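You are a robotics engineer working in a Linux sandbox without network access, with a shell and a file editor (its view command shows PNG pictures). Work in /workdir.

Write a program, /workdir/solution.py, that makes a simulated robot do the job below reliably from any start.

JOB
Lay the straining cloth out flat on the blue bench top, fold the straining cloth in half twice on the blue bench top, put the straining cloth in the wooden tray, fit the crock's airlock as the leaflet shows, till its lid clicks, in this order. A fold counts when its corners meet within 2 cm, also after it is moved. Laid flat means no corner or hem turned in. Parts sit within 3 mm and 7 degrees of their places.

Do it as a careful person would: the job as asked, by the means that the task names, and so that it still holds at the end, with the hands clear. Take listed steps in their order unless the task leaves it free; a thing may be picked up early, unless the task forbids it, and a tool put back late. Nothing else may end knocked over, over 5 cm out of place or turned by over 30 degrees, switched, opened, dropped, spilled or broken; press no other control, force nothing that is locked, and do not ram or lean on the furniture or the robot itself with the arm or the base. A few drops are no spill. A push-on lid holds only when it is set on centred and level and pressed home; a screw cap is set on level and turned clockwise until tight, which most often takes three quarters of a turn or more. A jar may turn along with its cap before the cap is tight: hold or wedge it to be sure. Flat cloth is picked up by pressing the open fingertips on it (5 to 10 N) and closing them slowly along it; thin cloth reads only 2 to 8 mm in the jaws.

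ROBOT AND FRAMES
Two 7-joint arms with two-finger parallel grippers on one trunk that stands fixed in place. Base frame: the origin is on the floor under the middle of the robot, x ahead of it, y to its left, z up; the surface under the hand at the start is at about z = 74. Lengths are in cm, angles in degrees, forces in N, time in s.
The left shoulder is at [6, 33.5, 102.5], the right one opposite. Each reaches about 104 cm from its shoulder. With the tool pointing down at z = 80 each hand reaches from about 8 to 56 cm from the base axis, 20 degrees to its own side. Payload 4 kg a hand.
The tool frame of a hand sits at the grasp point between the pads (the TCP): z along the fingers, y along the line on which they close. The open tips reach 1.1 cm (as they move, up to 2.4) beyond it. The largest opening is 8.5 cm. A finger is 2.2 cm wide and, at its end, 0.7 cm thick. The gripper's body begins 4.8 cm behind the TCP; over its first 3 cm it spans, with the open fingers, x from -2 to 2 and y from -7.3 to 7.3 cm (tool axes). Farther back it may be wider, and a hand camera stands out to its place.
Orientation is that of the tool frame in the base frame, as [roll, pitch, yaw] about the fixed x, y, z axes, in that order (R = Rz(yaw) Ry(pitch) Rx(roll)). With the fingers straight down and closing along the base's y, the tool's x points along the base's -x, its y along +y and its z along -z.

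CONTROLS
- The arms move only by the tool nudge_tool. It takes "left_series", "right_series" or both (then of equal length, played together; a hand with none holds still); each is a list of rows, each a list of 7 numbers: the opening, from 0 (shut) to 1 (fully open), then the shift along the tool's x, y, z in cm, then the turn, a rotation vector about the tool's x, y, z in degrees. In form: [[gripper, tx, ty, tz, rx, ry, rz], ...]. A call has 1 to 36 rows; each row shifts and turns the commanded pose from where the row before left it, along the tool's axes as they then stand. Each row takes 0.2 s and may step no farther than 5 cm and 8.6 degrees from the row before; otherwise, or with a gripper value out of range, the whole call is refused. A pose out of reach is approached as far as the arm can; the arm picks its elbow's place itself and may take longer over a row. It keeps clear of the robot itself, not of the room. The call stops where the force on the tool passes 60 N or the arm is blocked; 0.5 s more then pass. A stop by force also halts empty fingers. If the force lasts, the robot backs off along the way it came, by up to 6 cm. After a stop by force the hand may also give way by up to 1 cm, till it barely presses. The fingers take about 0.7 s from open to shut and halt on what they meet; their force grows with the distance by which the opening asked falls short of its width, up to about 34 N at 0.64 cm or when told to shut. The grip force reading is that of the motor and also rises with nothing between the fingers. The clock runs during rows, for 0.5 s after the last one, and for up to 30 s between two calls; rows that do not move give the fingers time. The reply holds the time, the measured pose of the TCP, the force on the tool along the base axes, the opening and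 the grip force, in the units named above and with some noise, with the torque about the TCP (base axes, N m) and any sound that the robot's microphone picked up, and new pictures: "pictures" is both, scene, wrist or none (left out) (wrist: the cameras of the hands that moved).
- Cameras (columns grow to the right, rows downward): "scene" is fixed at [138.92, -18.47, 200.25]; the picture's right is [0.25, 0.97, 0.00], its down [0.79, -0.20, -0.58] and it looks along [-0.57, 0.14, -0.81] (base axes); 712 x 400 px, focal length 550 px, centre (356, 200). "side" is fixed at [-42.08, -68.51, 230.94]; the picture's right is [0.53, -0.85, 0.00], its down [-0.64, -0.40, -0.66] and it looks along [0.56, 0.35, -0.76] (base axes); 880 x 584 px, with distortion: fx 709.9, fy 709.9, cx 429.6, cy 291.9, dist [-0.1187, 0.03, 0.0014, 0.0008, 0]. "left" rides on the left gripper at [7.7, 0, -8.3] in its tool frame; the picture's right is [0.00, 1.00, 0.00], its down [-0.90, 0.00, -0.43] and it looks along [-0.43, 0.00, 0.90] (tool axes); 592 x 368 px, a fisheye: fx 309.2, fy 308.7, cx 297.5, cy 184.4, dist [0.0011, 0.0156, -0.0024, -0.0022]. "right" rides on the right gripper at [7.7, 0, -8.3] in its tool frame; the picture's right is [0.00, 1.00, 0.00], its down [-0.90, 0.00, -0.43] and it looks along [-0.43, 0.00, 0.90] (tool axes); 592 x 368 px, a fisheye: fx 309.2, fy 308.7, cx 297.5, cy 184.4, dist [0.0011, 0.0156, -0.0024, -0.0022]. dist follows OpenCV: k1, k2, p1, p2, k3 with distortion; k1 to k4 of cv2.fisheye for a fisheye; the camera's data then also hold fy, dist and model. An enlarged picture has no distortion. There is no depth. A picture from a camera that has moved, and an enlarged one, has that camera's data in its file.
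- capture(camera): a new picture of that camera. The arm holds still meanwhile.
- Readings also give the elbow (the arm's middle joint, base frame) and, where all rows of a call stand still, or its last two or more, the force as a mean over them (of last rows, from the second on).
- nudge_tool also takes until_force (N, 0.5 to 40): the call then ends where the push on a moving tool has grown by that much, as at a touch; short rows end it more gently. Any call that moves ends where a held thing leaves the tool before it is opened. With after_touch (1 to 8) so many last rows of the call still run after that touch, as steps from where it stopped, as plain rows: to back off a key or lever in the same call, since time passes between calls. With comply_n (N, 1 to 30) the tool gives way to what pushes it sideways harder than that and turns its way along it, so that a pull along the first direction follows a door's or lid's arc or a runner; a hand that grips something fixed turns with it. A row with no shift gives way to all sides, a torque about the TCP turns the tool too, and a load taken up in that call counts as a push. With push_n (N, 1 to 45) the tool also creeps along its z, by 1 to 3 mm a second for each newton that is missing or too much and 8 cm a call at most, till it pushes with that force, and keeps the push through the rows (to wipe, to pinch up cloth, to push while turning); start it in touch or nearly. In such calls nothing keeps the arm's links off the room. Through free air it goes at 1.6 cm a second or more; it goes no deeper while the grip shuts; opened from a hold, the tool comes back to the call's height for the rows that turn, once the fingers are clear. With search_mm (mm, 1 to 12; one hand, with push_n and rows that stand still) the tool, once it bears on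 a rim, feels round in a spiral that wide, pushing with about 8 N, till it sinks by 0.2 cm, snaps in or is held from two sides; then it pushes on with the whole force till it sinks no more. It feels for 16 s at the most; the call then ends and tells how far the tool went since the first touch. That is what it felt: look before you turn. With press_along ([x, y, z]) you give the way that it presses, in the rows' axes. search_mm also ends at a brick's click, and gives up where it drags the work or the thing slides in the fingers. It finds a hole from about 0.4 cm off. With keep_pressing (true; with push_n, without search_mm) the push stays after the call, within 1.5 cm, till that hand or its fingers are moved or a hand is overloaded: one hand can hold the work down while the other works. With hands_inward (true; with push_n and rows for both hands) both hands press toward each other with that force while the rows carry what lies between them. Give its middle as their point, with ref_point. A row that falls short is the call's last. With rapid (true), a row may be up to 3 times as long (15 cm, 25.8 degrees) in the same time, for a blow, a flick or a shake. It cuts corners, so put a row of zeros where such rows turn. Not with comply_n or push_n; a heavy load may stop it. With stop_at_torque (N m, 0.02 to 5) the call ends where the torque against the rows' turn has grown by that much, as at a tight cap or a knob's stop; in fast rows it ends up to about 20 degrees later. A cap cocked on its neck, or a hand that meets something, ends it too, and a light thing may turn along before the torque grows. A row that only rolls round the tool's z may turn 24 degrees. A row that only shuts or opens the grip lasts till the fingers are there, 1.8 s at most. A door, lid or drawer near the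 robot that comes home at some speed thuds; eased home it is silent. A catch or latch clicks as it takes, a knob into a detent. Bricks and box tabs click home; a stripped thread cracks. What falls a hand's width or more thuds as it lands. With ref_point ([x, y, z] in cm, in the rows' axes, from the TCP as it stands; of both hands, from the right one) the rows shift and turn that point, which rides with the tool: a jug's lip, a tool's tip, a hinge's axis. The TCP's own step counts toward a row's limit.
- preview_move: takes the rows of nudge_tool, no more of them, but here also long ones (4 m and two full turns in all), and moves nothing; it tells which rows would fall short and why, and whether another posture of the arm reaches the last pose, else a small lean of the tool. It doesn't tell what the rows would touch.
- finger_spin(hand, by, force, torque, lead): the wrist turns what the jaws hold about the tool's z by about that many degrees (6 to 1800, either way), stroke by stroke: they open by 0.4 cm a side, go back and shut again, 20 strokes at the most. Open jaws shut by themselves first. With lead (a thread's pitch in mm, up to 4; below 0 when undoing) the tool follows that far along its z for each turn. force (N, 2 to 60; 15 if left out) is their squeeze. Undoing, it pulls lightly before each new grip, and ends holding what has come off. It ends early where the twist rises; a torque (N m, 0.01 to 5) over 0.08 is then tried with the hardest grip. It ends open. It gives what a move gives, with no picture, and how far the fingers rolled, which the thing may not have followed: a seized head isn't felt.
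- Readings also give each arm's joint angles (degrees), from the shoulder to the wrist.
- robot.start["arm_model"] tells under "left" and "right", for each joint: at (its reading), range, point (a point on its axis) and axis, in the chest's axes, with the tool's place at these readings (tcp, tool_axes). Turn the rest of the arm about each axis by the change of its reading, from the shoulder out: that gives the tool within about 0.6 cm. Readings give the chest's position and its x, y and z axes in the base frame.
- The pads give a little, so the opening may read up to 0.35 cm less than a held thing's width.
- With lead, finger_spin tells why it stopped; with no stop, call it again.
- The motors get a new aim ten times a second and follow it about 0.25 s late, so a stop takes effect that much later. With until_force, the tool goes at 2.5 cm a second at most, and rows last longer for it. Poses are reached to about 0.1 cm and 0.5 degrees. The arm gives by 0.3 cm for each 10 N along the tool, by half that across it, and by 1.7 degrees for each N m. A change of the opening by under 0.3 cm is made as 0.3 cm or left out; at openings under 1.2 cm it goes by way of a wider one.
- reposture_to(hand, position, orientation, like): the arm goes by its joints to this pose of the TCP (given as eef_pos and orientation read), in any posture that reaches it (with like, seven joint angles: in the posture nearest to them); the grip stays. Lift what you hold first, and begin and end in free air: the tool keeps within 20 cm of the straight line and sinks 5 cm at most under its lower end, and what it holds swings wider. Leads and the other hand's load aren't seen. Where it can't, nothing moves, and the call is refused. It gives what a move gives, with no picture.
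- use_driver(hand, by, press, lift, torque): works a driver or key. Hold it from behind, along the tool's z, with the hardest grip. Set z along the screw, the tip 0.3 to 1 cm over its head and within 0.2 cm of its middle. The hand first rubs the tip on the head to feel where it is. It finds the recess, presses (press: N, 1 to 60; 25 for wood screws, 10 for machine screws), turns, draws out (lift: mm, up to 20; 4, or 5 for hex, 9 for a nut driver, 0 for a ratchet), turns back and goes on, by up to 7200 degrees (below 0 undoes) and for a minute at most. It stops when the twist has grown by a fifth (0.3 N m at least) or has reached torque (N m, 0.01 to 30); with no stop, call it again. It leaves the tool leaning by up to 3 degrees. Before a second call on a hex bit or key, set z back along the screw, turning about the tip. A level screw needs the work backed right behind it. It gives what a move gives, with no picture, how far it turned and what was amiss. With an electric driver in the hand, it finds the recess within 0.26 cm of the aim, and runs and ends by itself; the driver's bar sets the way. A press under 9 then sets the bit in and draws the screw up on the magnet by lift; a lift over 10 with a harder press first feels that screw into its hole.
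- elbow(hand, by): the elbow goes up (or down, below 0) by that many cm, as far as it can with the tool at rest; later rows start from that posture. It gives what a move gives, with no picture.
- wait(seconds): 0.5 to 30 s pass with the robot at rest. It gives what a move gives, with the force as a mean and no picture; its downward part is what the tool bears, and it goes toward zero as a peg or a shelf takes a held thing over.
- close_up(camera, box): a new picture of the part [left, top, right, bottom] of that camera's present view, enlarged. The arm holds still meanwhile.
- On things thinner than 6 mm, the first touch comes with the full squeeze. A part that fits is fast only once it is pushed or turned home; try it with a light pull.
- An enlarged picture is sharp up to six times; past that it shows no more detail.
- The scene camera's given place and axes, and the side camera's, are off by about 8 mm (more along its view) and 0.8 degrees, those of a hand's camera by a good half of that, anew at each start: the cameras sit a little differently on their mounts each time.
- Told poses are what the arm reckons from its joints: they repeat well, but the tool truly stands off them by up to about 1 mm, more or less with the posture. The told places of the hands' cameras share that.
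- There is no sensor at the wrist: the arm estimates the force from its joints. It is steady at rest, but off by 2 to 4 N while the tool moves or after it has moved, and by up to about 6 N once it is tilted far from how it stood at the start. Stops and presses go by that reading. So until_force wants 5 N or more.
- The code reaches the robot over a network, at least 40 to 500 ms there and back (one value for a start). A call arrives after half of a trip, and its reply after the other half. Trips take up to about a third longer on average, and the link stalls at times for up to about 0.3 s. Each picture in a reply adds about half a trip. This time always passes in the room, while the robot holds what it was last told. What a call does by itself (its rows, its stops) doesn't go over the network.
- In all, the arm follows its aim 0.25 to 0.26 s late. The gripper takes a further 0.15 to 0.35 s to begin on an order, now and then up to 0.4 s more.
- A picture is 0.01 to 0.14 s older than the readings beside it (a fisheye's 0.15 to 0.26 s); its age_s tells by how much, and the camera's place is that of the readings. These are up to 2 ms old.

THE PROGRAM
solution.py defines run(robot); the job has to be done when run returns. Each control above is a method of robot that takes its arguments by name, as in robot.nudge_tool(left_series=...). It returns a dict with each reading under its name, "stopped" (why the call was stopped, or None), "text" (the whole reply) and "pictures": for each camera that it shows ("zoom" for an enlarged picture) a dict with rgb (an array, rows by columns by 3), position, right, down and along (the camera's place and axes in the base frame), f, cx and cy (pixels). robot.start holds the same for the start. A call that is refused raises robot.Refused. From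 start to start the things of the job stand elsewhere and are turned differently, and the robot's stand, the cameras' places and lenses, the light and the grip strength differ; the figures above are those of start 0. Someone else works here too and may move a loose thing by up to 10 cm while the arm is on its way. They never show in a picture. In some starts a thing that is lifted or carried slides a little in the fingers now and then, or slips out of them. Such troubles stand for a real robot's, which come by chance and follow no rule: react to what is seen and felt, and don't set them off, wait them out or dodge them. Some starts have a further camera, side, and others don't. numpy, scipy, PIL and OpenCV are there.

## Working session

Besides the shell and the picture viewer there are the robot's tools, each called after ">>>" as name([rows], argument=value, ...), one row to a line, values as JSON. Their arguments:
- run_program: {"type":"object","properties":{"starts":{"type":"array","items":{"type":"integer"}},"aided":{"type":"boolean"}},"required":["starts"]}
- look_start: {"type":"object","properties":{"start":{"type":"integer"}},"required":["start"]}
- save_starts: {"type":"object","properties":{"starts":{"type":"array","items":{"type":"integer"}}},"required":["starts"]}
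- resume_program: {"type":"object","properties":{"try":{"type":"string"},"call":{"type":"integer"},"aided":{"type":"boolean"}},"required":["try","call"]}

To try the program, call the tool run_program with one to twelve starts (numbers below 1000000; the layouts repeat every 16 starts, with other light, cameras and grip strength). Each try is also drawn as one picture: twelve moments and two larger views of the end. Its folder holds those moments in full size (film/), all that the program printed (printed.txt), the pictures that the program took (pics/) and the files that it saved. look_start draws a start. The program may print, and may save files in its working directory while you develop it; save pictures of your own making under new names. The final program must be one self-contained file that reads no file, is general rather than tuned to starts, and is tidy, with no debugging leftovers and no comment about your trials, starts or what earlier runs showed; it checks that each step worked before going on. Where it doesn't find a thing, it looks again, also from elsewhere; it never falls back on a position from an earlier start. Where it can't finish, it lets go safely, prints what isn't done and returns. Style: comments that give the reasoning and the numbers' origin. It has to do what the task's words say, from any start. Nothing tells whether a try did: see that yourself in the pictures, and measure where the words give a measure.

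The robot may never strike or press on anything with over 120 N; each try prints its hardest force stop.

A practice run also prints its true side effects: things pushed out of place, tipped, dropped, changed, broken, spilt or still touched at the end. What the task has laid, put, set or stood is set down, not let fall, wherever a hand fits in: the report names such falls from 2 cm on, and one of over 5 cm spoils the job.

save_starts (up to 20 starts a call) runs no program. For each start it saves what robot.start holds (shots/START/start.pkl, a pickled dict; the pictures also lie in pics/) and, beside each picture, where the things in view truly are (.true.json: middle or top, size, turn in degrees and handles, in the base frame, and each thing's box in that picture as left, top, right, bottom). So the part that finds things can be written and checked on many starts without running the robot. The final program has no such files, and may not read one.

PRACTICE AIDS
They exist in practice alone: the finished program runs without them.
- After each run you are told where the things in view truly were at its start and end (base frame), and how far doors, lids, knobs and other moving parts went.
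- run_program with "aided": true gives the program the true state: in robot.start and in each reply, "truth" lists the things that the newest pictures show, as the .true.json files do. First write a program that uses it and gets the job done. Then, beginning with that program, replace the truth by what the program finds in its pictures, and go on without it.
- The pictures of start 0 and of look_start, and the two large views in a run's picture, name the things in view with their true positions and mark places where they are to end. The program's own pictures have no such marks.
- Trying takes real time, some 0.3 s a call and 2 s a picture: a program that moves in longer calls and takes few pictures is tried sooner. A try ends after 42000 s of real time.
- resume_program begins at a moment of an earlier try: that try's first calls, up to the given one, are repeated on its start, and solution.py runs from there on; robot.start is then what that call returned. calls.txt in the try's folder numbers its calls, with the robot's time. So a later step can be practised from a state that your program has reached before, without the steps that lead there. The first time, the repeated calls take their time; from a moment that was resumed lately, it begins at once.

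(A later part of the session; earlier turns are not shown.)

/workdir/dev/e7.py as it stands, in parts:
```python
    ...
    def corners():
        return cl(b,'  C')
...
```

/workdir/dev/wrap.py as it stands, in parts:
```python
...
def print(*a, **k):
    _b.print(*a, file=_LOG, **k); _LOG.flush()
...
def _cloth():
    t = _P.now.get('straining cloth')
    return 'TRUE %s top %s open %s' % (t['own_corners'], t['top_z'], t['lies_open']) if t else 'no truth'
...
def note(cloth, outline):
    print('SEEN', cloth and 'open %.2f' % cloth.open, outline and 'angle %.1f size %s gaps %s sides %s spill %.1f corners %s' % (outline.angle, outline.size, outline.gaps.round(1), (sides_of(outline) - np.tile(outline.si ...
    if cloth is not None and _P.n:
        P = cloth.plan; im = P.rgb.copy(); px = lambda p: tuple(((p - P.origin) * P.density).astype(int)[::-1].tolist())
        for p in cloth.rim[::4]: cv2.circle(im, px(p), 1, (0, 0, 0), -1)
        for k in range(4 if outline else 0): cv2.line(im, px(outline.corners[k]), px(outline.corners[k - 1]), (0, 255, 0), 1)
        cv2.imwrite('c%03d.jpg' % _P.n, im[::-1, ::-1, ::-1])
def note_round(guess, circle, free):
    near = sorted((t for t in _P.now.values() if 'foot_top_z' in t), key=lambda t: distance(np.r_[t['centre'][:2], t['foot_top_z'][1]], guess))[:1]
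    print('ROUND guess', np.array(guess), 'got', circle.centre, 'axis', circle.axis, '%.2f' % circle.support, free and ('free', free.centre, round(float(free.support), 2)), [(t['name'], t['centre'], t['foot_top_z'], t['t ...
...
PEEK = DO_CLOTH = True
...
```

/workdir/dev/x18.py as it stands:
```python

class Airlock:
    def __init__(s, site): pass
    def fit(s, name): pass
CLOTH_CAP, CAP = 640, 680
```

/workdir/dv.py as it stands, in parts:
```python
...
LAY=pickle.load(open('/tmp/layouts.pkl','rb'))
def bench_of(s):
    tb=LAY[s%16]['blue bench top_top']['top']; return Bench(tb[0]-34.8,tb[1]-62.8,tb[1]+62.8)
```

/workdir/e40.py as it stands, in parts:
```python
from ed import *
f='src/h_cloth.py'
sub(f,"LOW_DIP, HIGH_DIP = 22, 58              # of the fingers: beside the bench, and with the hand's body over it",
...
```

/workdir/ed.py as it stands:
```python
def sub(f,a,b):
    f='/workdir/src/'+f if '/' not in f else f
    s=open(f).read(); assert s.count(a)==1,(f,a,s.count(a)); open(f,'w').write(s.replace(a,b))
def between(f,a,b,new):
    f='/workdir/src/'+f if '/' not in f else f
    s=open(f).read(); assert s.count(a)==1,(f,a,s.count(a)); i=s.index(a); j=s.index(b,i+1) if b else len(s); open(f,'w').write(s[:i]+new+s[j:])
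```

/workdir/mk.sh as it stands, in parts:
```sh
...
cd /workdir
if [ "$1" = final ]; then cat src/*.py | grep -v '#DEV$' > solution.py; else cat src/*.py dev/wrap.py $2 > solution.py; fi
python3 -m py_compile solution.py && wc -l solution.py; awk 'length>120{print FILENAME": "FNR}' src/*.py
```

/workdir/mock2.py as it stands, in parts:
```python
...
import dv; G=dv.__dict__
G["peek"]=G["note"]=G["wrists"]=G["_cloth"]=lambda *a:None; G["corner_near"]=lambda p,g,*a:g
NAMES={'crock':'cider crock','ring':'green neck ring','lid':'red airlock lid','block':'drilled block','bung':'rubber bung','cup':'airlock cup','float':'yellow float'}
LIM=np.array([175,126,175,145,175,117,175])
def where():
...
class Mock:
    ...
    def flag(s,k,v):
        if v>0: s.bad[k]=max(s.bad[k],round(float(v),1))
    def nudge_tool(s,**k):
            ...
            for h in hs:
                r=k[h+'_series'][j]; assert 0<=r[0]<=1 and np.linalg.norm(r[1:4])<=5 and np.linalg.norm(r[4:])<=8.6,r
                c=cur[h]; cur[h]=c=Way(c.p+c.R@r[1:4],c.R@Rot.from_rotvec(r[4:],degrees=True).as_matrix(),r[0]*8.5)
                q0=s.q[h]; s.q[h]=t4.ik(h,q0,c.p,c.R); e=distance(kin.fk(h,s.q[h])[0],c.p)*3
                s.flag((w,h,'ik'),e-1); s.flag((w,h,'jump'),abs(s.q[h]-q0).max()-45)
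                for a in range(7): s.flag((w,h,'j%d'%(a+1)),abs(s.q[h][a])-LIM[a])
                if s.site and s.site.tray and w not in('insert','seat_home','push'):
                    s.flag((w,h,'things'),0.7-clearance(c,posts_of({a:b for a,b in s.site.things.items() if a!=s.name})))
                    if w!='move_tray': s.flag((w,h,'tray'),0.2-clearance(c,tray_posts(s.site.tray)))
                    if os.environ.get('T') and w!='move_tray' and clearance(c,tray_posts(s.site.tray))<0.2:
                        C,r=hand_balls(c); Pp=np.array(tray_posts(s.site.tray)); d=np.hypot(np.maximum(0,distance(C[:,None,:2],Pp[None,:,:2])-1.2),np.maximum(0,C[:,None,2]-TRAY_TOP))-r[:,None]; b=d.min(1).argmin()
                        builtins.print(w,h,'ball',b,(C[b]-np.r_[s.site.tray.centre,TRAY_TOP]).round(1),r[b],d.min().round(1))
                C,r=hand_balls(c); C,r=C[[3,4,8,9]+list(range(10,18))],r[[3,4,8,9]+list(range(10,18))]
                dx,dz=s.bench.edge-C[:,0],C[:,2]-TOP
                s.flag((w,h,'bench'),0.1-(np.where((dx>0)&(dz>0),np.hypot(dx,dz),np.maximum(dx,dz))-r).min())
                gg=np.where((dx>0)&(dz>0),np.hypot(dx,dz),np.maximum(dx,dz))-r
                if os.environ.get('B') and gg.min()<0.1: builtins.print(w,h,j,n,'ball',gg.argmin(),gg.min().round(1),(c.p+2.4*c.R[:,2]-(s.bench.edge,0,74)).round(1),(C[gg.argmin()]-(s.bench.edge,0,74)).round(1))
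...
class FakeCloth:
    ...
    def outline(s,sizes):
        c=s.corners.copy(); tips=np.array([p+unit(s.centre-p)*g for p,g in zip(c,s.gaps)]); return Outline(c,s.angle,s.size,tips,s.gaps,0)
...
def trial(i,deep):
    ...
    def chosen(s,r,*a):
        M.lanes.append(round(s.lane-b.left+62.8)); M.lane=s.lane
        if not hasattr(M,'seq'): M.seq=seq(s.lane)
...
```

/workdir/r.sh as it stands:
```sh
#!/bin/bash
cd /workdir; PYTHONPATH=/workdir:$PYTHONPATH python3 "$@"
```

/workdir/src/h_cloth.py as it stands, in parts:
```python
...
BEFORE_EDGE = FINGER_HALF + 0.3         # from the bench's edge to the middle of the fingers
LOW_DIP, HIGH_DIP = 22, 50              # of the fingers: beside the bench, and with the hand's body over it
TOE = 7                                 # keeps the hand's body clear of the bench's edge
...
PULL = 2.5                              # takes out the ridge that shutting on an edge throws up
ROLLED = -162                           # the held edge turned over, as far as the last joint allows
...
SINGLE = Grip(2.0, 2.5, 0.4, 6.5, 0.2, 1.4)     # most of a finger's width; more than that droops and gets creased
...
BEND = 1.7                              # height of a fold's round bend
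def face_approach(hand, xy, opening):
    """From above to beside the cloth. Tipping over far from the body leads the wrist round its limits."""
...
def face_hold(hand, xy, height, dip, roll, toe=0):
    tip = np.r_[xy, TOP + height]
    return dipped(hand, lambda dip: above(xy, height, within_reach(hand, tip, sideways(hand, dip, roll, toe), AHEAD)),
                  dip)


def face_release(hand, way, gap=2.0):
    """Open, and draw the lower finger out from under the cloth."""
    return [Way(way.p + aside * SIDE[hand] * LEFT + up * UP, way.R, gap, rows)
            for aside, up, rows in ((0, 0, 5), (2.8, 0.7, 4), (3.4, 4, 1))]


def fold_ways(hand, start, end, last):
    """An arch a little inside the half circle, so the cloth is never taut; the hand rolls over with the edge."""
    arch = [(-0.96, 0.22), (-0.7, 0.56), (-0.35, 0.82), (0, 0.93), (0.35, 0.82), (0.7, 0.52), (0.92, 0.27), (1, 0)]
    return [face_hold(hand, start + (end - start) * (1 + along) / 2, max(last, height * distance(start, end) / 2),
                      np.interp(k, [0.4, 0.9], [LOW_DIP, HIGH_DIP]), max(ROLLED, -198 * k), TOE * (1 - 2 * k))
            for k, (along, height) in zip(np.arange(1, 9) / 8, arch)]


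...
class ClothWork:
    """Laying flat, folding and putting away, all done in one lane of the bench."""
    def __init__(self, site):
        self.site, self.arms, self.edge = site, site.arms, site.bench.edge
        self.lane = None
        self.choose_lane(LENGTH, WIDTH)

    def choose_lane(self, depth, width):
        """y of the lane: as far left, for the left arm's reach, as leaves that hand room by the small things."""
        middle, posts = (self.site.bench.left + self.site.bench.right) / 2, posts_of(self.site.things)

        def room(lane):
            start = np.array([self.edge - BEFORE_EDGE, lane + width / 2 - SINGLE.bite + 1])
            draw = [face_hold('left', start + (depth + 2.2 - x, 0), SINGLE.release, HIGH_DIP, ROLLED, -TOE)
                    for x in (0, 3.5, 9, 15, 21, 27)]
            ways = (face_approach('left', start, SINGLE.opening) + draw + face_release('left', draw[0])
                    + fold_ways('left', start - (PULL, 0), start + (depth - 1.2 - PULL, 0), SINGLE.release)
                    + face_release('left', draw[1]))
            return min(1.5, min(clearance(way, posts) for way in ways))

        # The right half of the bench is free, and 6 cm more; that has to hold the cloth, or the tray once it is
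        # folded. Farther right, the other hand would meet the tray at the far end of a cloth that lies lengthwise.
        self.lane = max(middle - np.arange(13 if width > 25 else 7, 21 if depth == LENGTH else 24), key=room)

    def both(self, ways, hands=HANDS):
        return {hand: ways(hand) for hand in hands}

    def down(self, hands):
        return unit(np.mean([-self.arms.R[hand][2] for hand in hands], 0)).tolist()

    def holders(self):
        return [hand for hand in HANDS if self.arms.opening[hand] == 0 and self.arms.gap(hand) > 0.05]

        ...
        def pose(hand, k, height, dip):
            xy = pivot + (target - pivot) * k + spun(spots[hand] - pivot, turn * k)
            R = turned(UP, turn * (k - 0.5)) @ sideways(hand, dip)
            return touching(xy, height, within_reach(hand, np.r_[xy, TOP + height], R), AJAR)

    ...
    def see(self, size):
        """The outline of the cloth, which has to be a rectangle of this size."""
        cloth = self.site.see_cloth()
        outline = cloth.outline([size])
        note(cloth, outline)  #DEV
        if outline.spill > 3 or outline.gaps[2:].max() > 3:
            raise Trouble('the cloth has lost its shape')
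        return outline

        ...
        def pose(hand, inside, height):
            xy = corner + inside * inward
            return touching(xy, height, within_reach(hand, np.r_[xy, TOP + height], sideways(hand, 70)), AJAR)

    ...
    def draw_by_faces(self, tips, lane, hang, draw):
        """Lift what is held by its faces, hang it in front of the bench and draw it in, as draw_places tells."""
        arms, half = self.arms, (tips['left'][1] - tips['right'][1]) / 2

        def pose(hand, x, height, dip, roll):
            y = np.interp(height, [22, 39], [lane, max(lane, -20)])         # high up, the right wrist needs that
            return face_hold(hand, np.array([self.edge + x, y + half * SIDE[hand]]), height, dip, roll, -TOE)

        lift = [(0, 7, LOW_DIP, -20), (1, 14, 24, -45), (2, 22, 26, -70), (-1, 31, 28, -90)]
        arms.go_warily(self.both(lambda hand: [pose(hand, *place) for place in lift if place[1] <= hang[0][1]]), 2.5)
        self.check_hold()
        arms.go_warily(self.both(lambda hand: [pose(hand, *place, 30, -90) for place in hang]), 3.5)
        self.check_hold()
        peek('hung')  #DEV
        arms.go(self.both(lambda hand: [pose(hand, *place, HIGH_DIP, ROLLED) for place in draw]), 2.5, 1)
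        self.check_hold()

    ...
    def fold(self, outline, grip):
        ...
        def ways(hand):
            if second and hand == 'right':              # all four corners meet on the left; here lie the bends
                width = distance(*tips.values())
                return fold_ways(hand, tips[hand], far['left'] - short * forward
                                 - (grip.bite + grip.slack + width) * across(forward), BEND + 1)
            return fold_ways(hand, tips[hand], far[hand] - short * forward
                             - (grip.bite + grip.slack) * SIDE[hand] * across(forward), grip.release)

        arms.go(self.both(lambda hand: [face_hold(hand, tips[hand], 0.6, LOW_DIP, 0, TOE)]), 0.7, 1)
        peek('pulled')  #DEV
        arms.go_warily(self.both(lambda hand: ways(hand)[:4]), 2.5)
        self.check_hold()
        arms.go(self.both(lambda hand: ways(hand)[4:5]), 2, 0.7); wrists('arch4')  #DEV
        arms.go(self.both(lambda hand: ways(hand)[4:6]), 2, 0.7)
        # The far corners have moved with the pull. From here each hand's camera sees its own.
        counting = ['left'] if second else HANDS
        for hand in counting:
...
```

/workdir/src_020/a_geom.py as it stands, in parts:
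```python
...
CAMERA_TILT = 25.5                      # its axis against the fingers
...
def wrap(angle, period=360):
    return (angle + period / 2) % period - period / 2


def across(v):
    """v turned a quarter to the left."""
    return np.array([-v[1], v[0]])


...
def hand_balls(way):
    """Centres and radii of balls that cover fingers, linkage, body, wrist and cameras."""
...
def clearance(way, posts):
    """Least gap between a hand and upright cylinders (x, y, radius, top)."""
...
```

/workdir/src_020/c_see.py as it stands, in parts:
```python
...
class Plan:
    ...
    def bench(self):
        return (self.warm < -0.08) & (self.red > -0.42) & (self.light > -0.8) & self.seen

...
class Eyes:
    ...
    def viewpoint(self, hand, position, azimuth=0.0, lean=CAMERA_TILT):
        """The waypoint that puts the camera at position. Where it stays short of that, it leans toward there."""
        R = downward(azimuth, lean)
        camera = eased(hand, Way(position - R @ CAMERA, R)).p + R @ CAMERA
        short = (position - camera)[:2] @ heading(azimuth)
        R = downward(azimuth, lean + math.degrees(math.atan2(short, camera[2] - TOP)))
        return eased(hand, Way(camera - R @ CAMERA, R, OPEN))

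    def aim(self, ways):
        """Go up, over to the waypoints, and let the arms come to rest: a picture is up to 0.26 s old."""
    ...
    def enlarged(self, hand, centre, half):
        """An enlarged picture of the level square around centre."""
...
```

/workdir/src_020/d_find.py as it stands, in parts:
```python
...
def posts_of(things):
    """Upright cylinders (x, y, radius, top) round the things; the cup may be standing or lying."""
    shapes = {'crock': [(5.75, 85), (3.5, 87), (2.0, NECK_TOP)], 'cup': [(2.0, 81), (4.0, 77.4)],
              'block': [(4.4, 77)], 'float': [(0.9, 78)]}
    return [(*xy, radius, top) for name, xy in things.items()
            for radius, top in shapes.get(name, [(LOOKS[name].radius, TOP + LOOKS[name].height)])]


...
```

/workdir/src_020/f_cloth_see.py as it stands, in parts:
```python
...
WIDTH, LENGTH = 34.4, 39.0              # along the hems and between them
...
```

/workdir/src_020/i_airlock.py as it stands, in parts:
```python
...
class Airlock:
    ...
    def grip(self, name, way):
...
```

```bash
cd /workdir; python3 - <<'E'
from ed import *
sub('./mock2.py',"                    if w!='move_tray': s.flag((w,h,'tray')","""                    if os.environ.get('G') and clearance(c,posts_of({a:b for a,b in s.site.things.items() if a!=s.name}))<0.7:
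                        C,r=hand_balls(c); gs=[(min(clearance(c,posts_of({a:b})) for _ in [0]),a) for a,b in s.site.things.items() if a!=s.name]; g,a=min(gs)
                        builtins.print('%.0f'%s.st['time'],w,h,j,n,a,round(g,1),'thing',(s.site.things[a]-(s.bench.edge,s.bench.left-62.8)).round(1),'tip',(c.p+2.4*c.R[:,2]-(s.bench.edge,s.bench.left-62.8,74)).round(1),'z',c.R[:,2].round(2))
                    if w!='move_tray': s.flag((w,h,'tray')""")
E
G=1 OMP_NUM_THREADS=1 ./r.sh mock2.py 1 14 2>&1 | cut -c1-200 | head -40;  G=1 OMP_NUM_THREADS=1 ./r.sh mock2.py 0 14 13 2>&1 | cut -c1-200 | head -50
```

```text
218 let_go_of_faces left 5 10 crock 0.4 thing [26. 17.] tip [40. -5.  2.] z [ 0. -1. -1.]
218 let_go_of_faces left 6 10 crock -0.2 thing [26. 17.] tip [40. -4.  3.] z [ 0. -1. -1.]
218 let_go_of_faces left 7 10 crock -0.7 thing [26. 17.] tip [40. -3.  3.] z [ 0. -1. -1.]
218 let_go_of_faces left 8 10 crock -1.2 thing [26. 17.] tip [40. -3.  3.] z [ 0. -1. -1.]
335 fold left 5 7 crock 0.6 thing [26. 17.] tip [33. -6.  3.] z [ 0. -1. -1.]
335 fold left 6 7 crock -0.1 thing [26. 17.] tip [33. -6.  2.] z [ 0. -1. -1.]
337 let_go_of_faces left 0 10 crock -0.1 thing [26. 17.] tip [33. -6.  2.] z [ 0. -1. -1.]
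337 let_go_of_faces left 1 10 crock -0.1 thing [26. 17.] tip [33. -6.  2.] z [ 0. -1. -1.]
337 let_go_of_faces left 2 10 crock -0.1 thing [26. 17.] tip [33. -6.  2.] z [ 0. -1. -1.]
337 let_go_of_faces left 3 10 crock -0.1 thing [26. 17.] tip [33. -6.  2.] z [ 0. -1. -1.]
337 let_go_of_faces left 4 10 crock -0.1 thing [26. 17.] tip [33. -6.  2.] z [ 0. -1. -1.]
337 let_go_of_faces left 5 10 crock -0.6 thing [26. 17.] tip [33. -5.  2.] z [ 0. -1. -1.]
337 let_go_of_faces left 6 10 crock -0.9 thing [26. 17.] tip [33. -4.  3.] z [ 0. -1. -1.]
337 let_go_of_faces left 7 10 crock -0.9 thing [26. 17.] tip [33. -4.  3.] z [ 0. -1. -1.]
337 let_go_of_faces left 8 10 crock -0.9 thing [26. 17.] tip [33. -3.  3.] z [ 0. -1. -1.]
337 let_go_of_faces left 9 10 crock 0.2 thing [26. 17.] tip [33. -2.  6.] z [ 0. -1. -1.]
524 let_go_of_faces left 8 10 crock 0.7 thing [26. 17.] tip [40. -5.  5.] z [ 0. -1. -1.]
14 edge 42.2 yb -5 lane -12 t 690 [-20, -19, -19, -12, -12] [('Done.',)] 
     let_go.right.tray=0.7 let_go_of_faces.right.tray=0.3 let_go_of_faces.left.things=1.9 turn_back.right.tray=1.7 fold.left.things=0.8
{'survey': 7, 'measure_edge': 2, 'see_tray': 16, 'move_tray': 36, 'see_cloth': 57, 'pinch': 47, 'pinch_pass': 59, 'let_go': 9, 'slide': 67, 'take_corners': 58, 'elbow': 24, 'draw_by_faces': 32, 'let_g
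213 draw_by_faces left 24 25 crock 0.4 thing [26. 17.] tip [35. -6.  2.] z [ 0. -1. -1.]
218 let_go_of_faces left 0 10 crock 0.4 thing [26. 17.] tip [35. -6.  2.] z [ 0. -1. -1.]
218 let_go_of_faces left 1 10 crock 0.4 thing [26. 17.] tip [35. -6.  2.] z [ 0. -1. -1.]
218 let_go_of_faces left 2 10 crock 0.4 thing [26. 17.] tip [35. -6.  2.] z [ 0. -1. -1.]
218 let_go_of_faces left 3 10 crock 0.4 thing [26. 17.] tip [35. -6.  2.] z [ 0. -1. -1.]
218 let_go_of_faces left 4 10 crock 0.4 thing [26. 17.] tip [35. -6.  2.] z [ 0. -1. -1.]
218 let_go_of_faces left 5 10 crock -0.2 thing [26. 17.] tip [35. -6.  2.] z [ 0. -1. -1.]
218 let_go_of_faces left 6 10 crock -0.8 thing [26. 17.] tip [35. -5.  3.] z [ 0. -1. -1.]
218 let_go_of_faces left 7 10 crock -1.2 thing [26. 17.] tip [35. -4.  3.] z [ 0. -1. -1.]
218 let_go_of_faces left 8 10 crock -1.3 thing [26. 17.] tip [35. -3.  3.] z [ 0. -1. -1.]
218 let_go_of_faces left 9 10 crock 0.6 thing [26. 17.] tip [35. -3.  6.] z [ 0. -1. -1.]
337 let_go_of_faces left 5 10 crock 0.5 thing [26. 17.] tip [28. -6.  2.] z [ 0. -1. -1.]
337 let_go_of_faces left 6 10 crock 0.2 thing [26. 17.] tip [28. -5.  2.] z [ 0. -1. -1.]
337 let_go_of_faces left 7 10 crock 0.0 thing [26. 17.] tip [28. -4.  3.] z [ 0. -1. -1.]
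337 let_go_of_faces left 8 10 crock -0.0 thing [26. 17.] tip [28. -4.  3.] z [ 0. -1. -1.]
529 let_go_of_faces left 6 10 crock 0.6 thing [26. 17.] tip [37. -5.  4.] z [ 0. -1. -1.]
529 let_go_of_faces left 7 10 crock 0.3 thing [26. 17.] tip [37. -4.  4.] z [ 0. -1. -1.]
529 let_go_of_faces left 8 10 crock 0.2 thing [26. 17.] tip [37. -4.  5.] z [ 0. -1. -1.]
14 edge 42.2 yb -5 lane -12 t 694 [-23, -18, -18, -12, -12] [('Done.',)] 
     pinch.hands=2.4 let_go.right.tray=1.0 draw_by_faces.left.things=0.3 let_go_of_faces.left.things=2.0 slide.hands=0.1 see_cloth.hands=0.1 let_go_of_faces.right.tray=0.5
529 let_go_of_faces left 6 10 crock 0.5 thing [35. 21.] tip [37. -0.  4.] z [-0. -1. -1.]
529 let_go_of_faces left 7 10 crock 0.2 thing [35. 21.] tip [37.  1.  4.] z [-0. -1. -1.]
529 let_go_of_faces left 8 10 crock -0.2 thing [35. 21.] tip [37.  1.  4.] z [-0. -1. -1.]
13 edge 32.2 yb -5 lane -7 t 695 [-23, -14, -14, -7, -7] [('Done.',)] 
     let_go.right.tray=1.7 pinch_pass.right.tray=0.2 let_go_of_faces.right.tray=1.0 let_go_of_faces.left.things=0.9
{'survey': 7, 'measure_edge': 2, 'see_tray': 16, 'move_tray': 36, 'see_cloth': 58, 'pinch': 47, 'pinch_pass': 58, 'let_go': 9, 'slide': 72, 'take_corners': 58, 'elbow': 24, 'draw_by_faces': 31, 'let_g
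```

```bash
cd /workdir; cat > e41.py <<'E'
from ed import *
f='h_cloth.py'
sub(f,"LOW_DIP, HIGH_DIP = 22, 50              # of the fingers: beside the bench, and with the hand's body over it",
"LOW_DIP = 22                            # of the fingers, beside the bench\nHIGH_DIPS = 50, 58, 66                  # with the hand's body over it; the steeper, the more the corners curl")
sub(f,"def fold_ways(hand, start, end, last):","def fold_ways(hand, start, end, last, dip):")
sub(f,"[(-0.96, 0.22), (-0.7","[(-0.9, 0.24), (-0.7")
sub(f,"[LOW_DIP, HIGH_DIP]), max(","[LOW_DIP, dip]), max(")
sub(f,"        self.lane = None\n","        self.lane = self.dip = None\n")
between(f,"    def choose_lane","    def both",'''    def choose_lane(self, depth, width):
        """y of the lane: as far left, for the left arm's reach, as leaves that hand room by the small things."""
        middle, posts = (self.site.bench.left + self.site.bench.right) / 2, posts_of(self.site.things)
        # The right half of the bench is free, and 6 cm more; that has to hold the cloth, or the tray once it is
        # folded. Farther right, the other hand would meet the tray at the far end of a cloth that lies lengthwise.
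        lanes = middle - np.arange(13 if width > 25 else 7, 21 if depth == LENGTH else 24)
        reach = depth if depth > 25 else 1.5 * depth + 10                   # the packet goes on into the tray

        def room(lane):
            start = np.array([self.edge - BEFORE_EDGE, lane + width / 2 - SINGLE.bite + 1])
            draw = [face_hold('left', start + (reach + 2.2 - x, 0), SINGLE.release, self.dip, ROLLED, -TOE)
                    for x in (0, 3.5, 7, 12, 18, 24)]
            ways = face_approach('left', start, SINGLE.opening) + draw
            if depth > 25:
                ways += fold_ways('left', start - (PULL, 0), start + (depth - 1.2 - PULL, 0), SINGLE.release, self.dip)
            ways += [way for held in (draw[0], draw[1], ways[-1]) for way in face_release('left', held)]
            return min(1.5, min(clearance(way, posts) for way in ways))

        for dip in HIGH_DIPS:
            self.dip = dip
            self.lane = max(lanes, key=room)
            if room(self.lane) > 0.8:
                break

''')
sub(f,"pose(hand, *place, HIGH_DIP, ROLLED)","pose(hand, *place, self.dip, ROLLED)")
sub(f,"across(forward), BEND + 1)","across(forward), BEND + 1, self.dip)")
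sub(f,"across(forward), grip.release)","across(forward), grip.release, self.dip)")
sub(f,"0.6, LOW_DIP, 0, TOE)]), 0.7, 1)","0.6, LOW_DIP, 0, TOE / 2)]), 0.7, 1)")
sub('./mock2.py',"M.lanes.append(round(s.lane-b.left+62.8))","M.lanes.append('%d/%d'%(round(s.lane-b.left+62.8),s.dip))")
sub('./mock2.py',"LIM=np.array([175,126,175,145,","LIM=np.array([175,126,175,141,")
E
python3 e41.py; ./mk.sh dev dev/x18.py;  OMP_NUM_THREADS=1 ./r.sh mock2.py 1 2>&1 | cut -c1-330 | sed 's/[a-z_]*.right.tray=[0-9.]*//g';  OMP_NUM_THREADS=1 ./r.sh mock2.py 0 2>&1 | cut -c1-330| sed 's/[a-z_]*.right.tray=[0-9.]*//g'
```

```text
2142 solution.py
0 edge 37.2 yb -10 lane -7 t 688 ['-14/50', '-8/50', '-8/50', '-7/50', '-7/50'] [('Done.',)] 
     pinch.hands=1.2 
2 edge 37.2 yb -5 lane -14 t 700 ['-19/58', '-13/50', '-13/50', '-14/50', '-14/50'] [('cup cost', 0.3), ('Done.',)] 
     pinch.hands=1.2   
3 edge 37.2 yb -5 lane -9 t 688 ['-17/50', '-9/50', '-9/50', '-9/50', '-9/50'] [('Done.',)] 
     pinch.hands=0.0   
1 edge 32.2 yb 0 lane -11 t 694 ['-20/50', '-10/50', '-10/50', '-11/50', '-11/50'] [('Done.',)] 
     reposture.left.[132. -37. 103.  76.  12.  84.  67.]=1.0  pinch.hands=0.2     take_corners.left.j4=0.9 fold.left.j4=3.5
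4 edge 37.2 yb 0 lane -14 t 685 ['-19/58', '-14/50', '-14/50', '-14/50', '-14/50'] [('Done.',)] 
       
6 edge 32.2 yb 0 lane -14 t 685 ['-20/66', '-15/50', '-15/50', '-14/50', '-14/50'] [('Done.',)] 
      pinch.hands=0.2    take_corners.left.j4=0.3 fold.left.j4=2.4
5 edge 37.2 yb 0 lane -12 t 686 ['-20/50', '-13/50', '-13/50', '-12/50', '-12/50'] [('Done.',)] 
       
7 edge 42.2 yb 5 lane -7 t 695 ['-13/50', '-7/50', '-7/50', '-7/50', '-7/50'] [('cup cost', 0.3), ('Done.',)] 
     grip.left.things=0.2
8 edge 37.2 yb -10 lane -8 t 689 ['-17/50', '-9/50', '-9/50', '-8/50', '-8/50'] [('Done.',)] 
     pinch.hands=0.5    slide.hands=0.1 see_cloth.hands=0.3
10 edge 37.2 yb 0 lane -8 t 687 ['-17/50', '-9/50', '-9/50', '-8/50', '-8/50'] [('Done.',)] 
     survey.left.wall=0.0   
9 edge 37.2 yb -10 lane -7 t 690 ['-15/50', '-7/50', '-7/50', '-7/50', '-7/50'] [('Done.',)] 
     pinch.hands=0.7 
11 edge 32.2 yb -15 lane -12 t 693 ['-20/50', '-11/50', '-11/50', '-12/50', '-12/50'] [('Done.',)] 
     pinch.hands=1.4     see_cloth.hands=1.4
12 edge 42.2 yb -10 lane -7 t 693 ['-16/50', '-8/50', '-8/50', '-7/50', '-7/50'] [('Done.',)] 
     
13 edge 32.2 yb -5 lane -14 t 688 ['-19/58', '-14/50', '-14/50', '-14/50', '-14/50'] [('Done.',)] 
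      pinch.hands=1.2   see_cloth.hands=0.9
14 edge 42.2 yb -5 lane -18 t 689 ['-20/66', '-19/50', '-19/50', '-18/50', '-18/50'] [('Done.',)] 
        draw_by_faces.left.tray=1.2 let_go_of_faces.left.tray=1.2
{'survey': 7, 'measure_edge': 2, 'see_tray': 15, 'move_tray': 37, 'see_cloth': 57, 'pinch': 47, 'pinch_pass': 59, 'let_go': 9, 'slide': 69, 'take_corners': 58, 'elbow': 24, 'draw_by_faces': 32, 'let_go_of_faces': 22, 'rest': 21, 'turn_back': 51, 'fold': 28, 'see_things': 4, 'come_over': 18, 'grip': 24, 'fit': 16, 'sight': 6, 'in
0 edge 37.2 yb -10 lane -7 t 692 ['-18/50', '-7/50', '-7/50', '-7/50', '-7/50'] [('Done.',)] 
     pinch.hands=1.6 
2 edge 37.2 yb -5 lane -13 t 705 ['-22/50', '-14/50', '-14/50', '-13/50', '-13/50'] [('cup cost', 0.3), ('Done.',)] 
     pinch.hands=0.9  
1 edge 32.2 yb 0 lane -12 t 693 ['-20/50', '-11/50', '-11/50', '-12/50', '-12/50'] [('Done.',)] 
     reposture.left.[132. -37. 103.  76.  12.  84.  67.]=1.0  pinch.hands=1.8  take_corners.left.j4=0.8 fold.left.j4=3.5 
3 edge 37.2 yb -5 lane -9 t 693 ['-19/50', '-9/50', '-9/50', '-9/50', '-9/50'] [('Done.',)] 
     pinch.hands=0.3  
4 edge 37.2 yb 0 lane -14 t 689 ['-23/50', '-14/50', '-14/50', '-14/50', '-14/50'] [('Done.',)] 
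     pinch.hands=0.4  
6 edge 32.2 yb 0 lane -15 t 688 ['-23/66', '-14/50', '-14/50', '-15/50', '-15/50'] [('Done.',)] 
      pinch.hands=1.8  take_corners.left.j4=0.1 fold.left.j4=1.9 
5 edge 37.2 yb 0 lane -13 t 689 ['-22/50', '-12/50', '-12/50', '-13/50', '-13/50'] [('Done.',)] 
     pinch.hands=2.2  
7 edge 42.2 yb 5 lane -7 t 699 ['-13/50', '-7/50', '-7/50', '-7/50', '-7/50'] [('cup cost', 0.3), ('Done.',)] 
      grip.left.things=0.2
8 edge 37.2 yb -10 lane -9 t 692 ['-19/50', '-8/50', '-8/50', '-9/50', '-9/50'] [('Done.',)] 
     pinch.hands=0.6  
10 edge 37.2 yb 0 lane -9 t 692 ['-19/50', '-8/50', '-8/50', '-9/50', '-9/50'] [('Done.',)] 
     survey.left.wall=0.0 pinch.hands=2.1  
9 edge 37.2 yb -10 lane -7 t 693 ['-16/50', '-7/50', '-7/50', '-7/50', '-7/50'] [('Done.',)] 
     pinch.hands=1.9 
11 edge 32.2 yb -15 lane -12 t 693 ['-21/50', '-12/50', '-12/50', '-12/50', '-12/50'] [('Done.',)] 
       see_cloth.hands=0.3 
12 edge 42.2 yb -10 lane -8 t 694 ['-18/50', '-7/50', '-7/50', '-8/50', '-8/50'] [('Done.',)] 
     
14 edge 42.2 yb -5 lane -19 t 693 ['-22/66', '-18/50', '-18/50', '-19/50', '-19/50'] [('Done.',)] 
     pinch.hands=2.4  slide.hands=0.1 see_cloth.hands=0.1 
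13 edge 32.2 yb -5 lane -15 t 695 ['-23/50', '-14/50', '-14/50', '-15/50', '-15/50'] [('Done.',)] 
      
{'survey': 7, 'measure_edge': 2, 'see_tray': 15, 'move_tray': 37, 'see_cloth': 57, 'pinch': 47, 'pinch_pass': 58, 'let_go': 9, 'slide': 73, 'take_corners': 58, 'elbow': 24, 'draw_by_faces': 31, 'let_go_of_faces': 22, 'rest': 21, 'turn_back': 51, 'fold': 28, 'see_things': 4, 'come_over': 18, 'grip': 24, 'fit': 16, 'sight': 6, 'in
```

```bash
cd /workdir; cat > e42.py <<'E'
from ed import *
f='h_cloth.py'
sub(f,"max(ROLLED, -198 * k), TOE * (1 - 2 * k))","max(ROLLED, -198 * k), TOE * (0.5 - 1.5 * k))")
between(f,"        def room(lane):","    def both",'''        def room(lane, dip):
            start = np.array([self.edge - BEFORE_EDGE, lane + width / 2 - SINGLE.bite + 1])
            draw = [face_hold('left', start + (reach + 2.2 - x, 0), SINGLE.release, dip, ROLLED, -TOE)
                    for x in (0, 3.5, 7, 12, 18, 24)]
            ways = face_approach('left', start, SINGLE.opening) + draw
            if depth > 25:
                ways += fold_ways('left', start - (PULL, 0), start + (depth - 1.2 - PULL, 0), SINGLE.release, dip)
            ways += [way for held in (draw[0], draw[1], ways[-1]) for way in face_release('left', held)]
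            return min(1.3, min(clearance(way, posts) for way in ways))

        _, self.lane, self.dip = max((room(lane, dip) - 0.07 * dip, lane, dip) for lane in lanes for dip in HIGH_DIPS)

''')
E
python3 e42.py; ./mk.sh dev dev/x18.py; cat > t33.py <<'E'
from dv import *
import time,types
NAMES={'crock':'cider crock','ring':'green neck ring','lid':'red airlock lid','block':'drilled block','bung':'rubber bung','cup':'airlock cup','float':'yellow float'}
for i in range(16):
    T=LAY[i]; site=types.SimpleNamespace(arms=None,bench=bench_of(i),things={n:np.array(T[m]['centre'][:2]) for n,m in NAMES.items()}); t=time.time(); w=ClothWork(site); o=[]
    for size in ((39,34.4),(34.4,39),(34.4,19.5),(39,17.2),(17.2,19.5),(19.5,17.2)):
        w.choose_lane(*size); o.append('%d/%d'%(round(w.lane-site.bench.left+62.8),w.dip))
    print(i,o,'%.1f s each'%((time.time()-t)/7))
E
OMP_NUM_THREADS=1 ./r.sh t33.py; OMP_NUM_THREADS=1 ./r.sh mock2.py 1 1 6 14 2 2>&1 | cut -c1-330 | sed 's/[a-z_]*.right.tray=[0-9.]*//g'
```

```text
2138 solution.py
0 ['-14/50', '-17/50', '-8/50', '-7/50', '-7/50', '-7/50'] 1.6 s each
1 ['-20/50', '-20/50', '-10/50', '-11/50', '-12/50', '-11/50'] 1.2 s each
2 ['-18/58', '-22/50', '-12/50', '-13/50', '-13/50', '-14/50'] 1.4 s each
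3 ['-17/50', '-18/50', '-9/50', '-8/50', '-9/50', '-9/50'] 1.4 s each
4 ['-18/58', '-23/50', '-13/50', '-14/50', '-14/50', '-14/50'] 1.0 s each
5 ['-20/50', '-22/50', '-12/50', '-12/50', '-13/50', '-12/50'] 1.0 s each
6 ['-20/50', '-23/50', '-15/50', '-13/50', '-15/50', '-13/50'] 0.9 s each
7 ['-13/50', '-13/50', '-7/50', '-7/50', '-7/50', '-7/50'] 1.0 s each
8 ['-16/50', '-19/50', '-9/50', '-8/50', '-9/50', '-8/50'] 1.1 s each
9 ['-15/50', '-15/50', '-7/50', '-7/50', '-7/50', '-7/50'] 1.2 s each
10 ['-16/50', '-19/50', '-9/50', '-8/50', '-9/50', '-8/50'] 0.9 s each
11 ['-20/50', '-20/50', '-11/50', '-12/50', '-11/50', '-12/50'] 1.2 s each
12 ['-15/50', '-17/50', '-8/50', '-7/50', '-8/50', '-7/50'] 1.3 s each
13 ['-18/58', '-23/50', '-14/50', '-14/50', '-14/50', '-14/50'] 1.0 s each
14 ['-20/66', '-22/66', '-19/50', '-18/50', '-19/50', '-17/50'] 1.2 s each
6 edge 32.2 yb 0 lane -13 t 685 ['-20/50', '-15/50', '-15/50', '-13/50', '-13/50'] [('Done.',)] 
      pinch.hands=0.2     take_corners.left.j4=0.3 fold.left.j4=0.2
1 edge 32.2 yb 0 lane -11 t 694 ['-20/50', '-10/50', '-10/50', '-11/50', '-11/50'] [('Done.',)] 
     reposture.left.[132. -37. 103.  76.  12.  84.  67.]=1.0  pinch.hands=0.2     take_corners.left.j4=0.9 fold.left.j4=1.3
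14 edge 42.2 yb -5 lane -17 t 689 ['-20/66', '-19/50', '-19/50', '-17/50', '-17/50'] [('Done.',)] 
        draw_by_faces.left.tray=0.9 let_go_of_faces.left.tray=0.9
2 edge 37.2 yb -5 lane -14 t 700 ['-18/58', '-12/50', '-12/50', '-14/50', '-14/50'] [('cup cost', 0.3), ('Done.',)] 
     pinch.hands=0.6   
{'survey': 10, 'rest': 25, 'measure_edge': 2, 'see_tray': 16, 'move_tray': 37, 'see_cloth': 56, 'pinch': 46, 'pinch_pass': 59, 'let_go': 9, 'slide': 70, 'take_corners': 58, 'elbow': 20, 'draw_by_faces': 32, 'let_go_of_faces': 22, 'turn_back': 51, 'fold': 28, 'see_things': 4, 'come_over': 18, 'grip': 24, 'fit': 17, 'sight': 6, 'iTraceback (most recent call last):
  File "/workdir/t33.py", line 5, in <module>
    T=LAY[i]; site=types.SimpleNamespace(arms=None,bench=bench_of(i),things={n:np.array(T[m]['centre'][:2]) for n,m in NAMES.items()}); t=time.time(); w=ClothWork(site); o=[]
      ~~~^^^
KeyError: 15
```

```bash
cd /workdir; python3 - <<'E'
from ed import *
sub('h_cloth.py',"        note(cloth, outline)  #DEV\n        if not outline or","        note(cloth, outline); oblique(self.site, outline)  #DEV\n        if not outline or")
sub('dev/wrap.py',"def note_round","""def oblique(site, outline):
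    if not (PEEK and outline): return
    c = np.r_[outline.corners[3], 75]
    site.eyes.enlarged('right', c - (3, 3, 0), 7)
    site.eyes.aim({'right': site.eyes.viewpoint('right', c + (-12, -24, 30), 65, CAMERA_TILT + 40)})
    site.eyes.enlarged('right', c - (3, 3, 0), 8)
    print('OBLIQUE', _cloth())
def note_round""")
sub('./mock2.py','G["peek"]=G["note"]','G["peek"]=G["oblique"]=G["note"]')
E
./mk.sh dev dev/x18.py; rm -rf src_021; cp -r src src_021
```

```text
2145 solution.py
```

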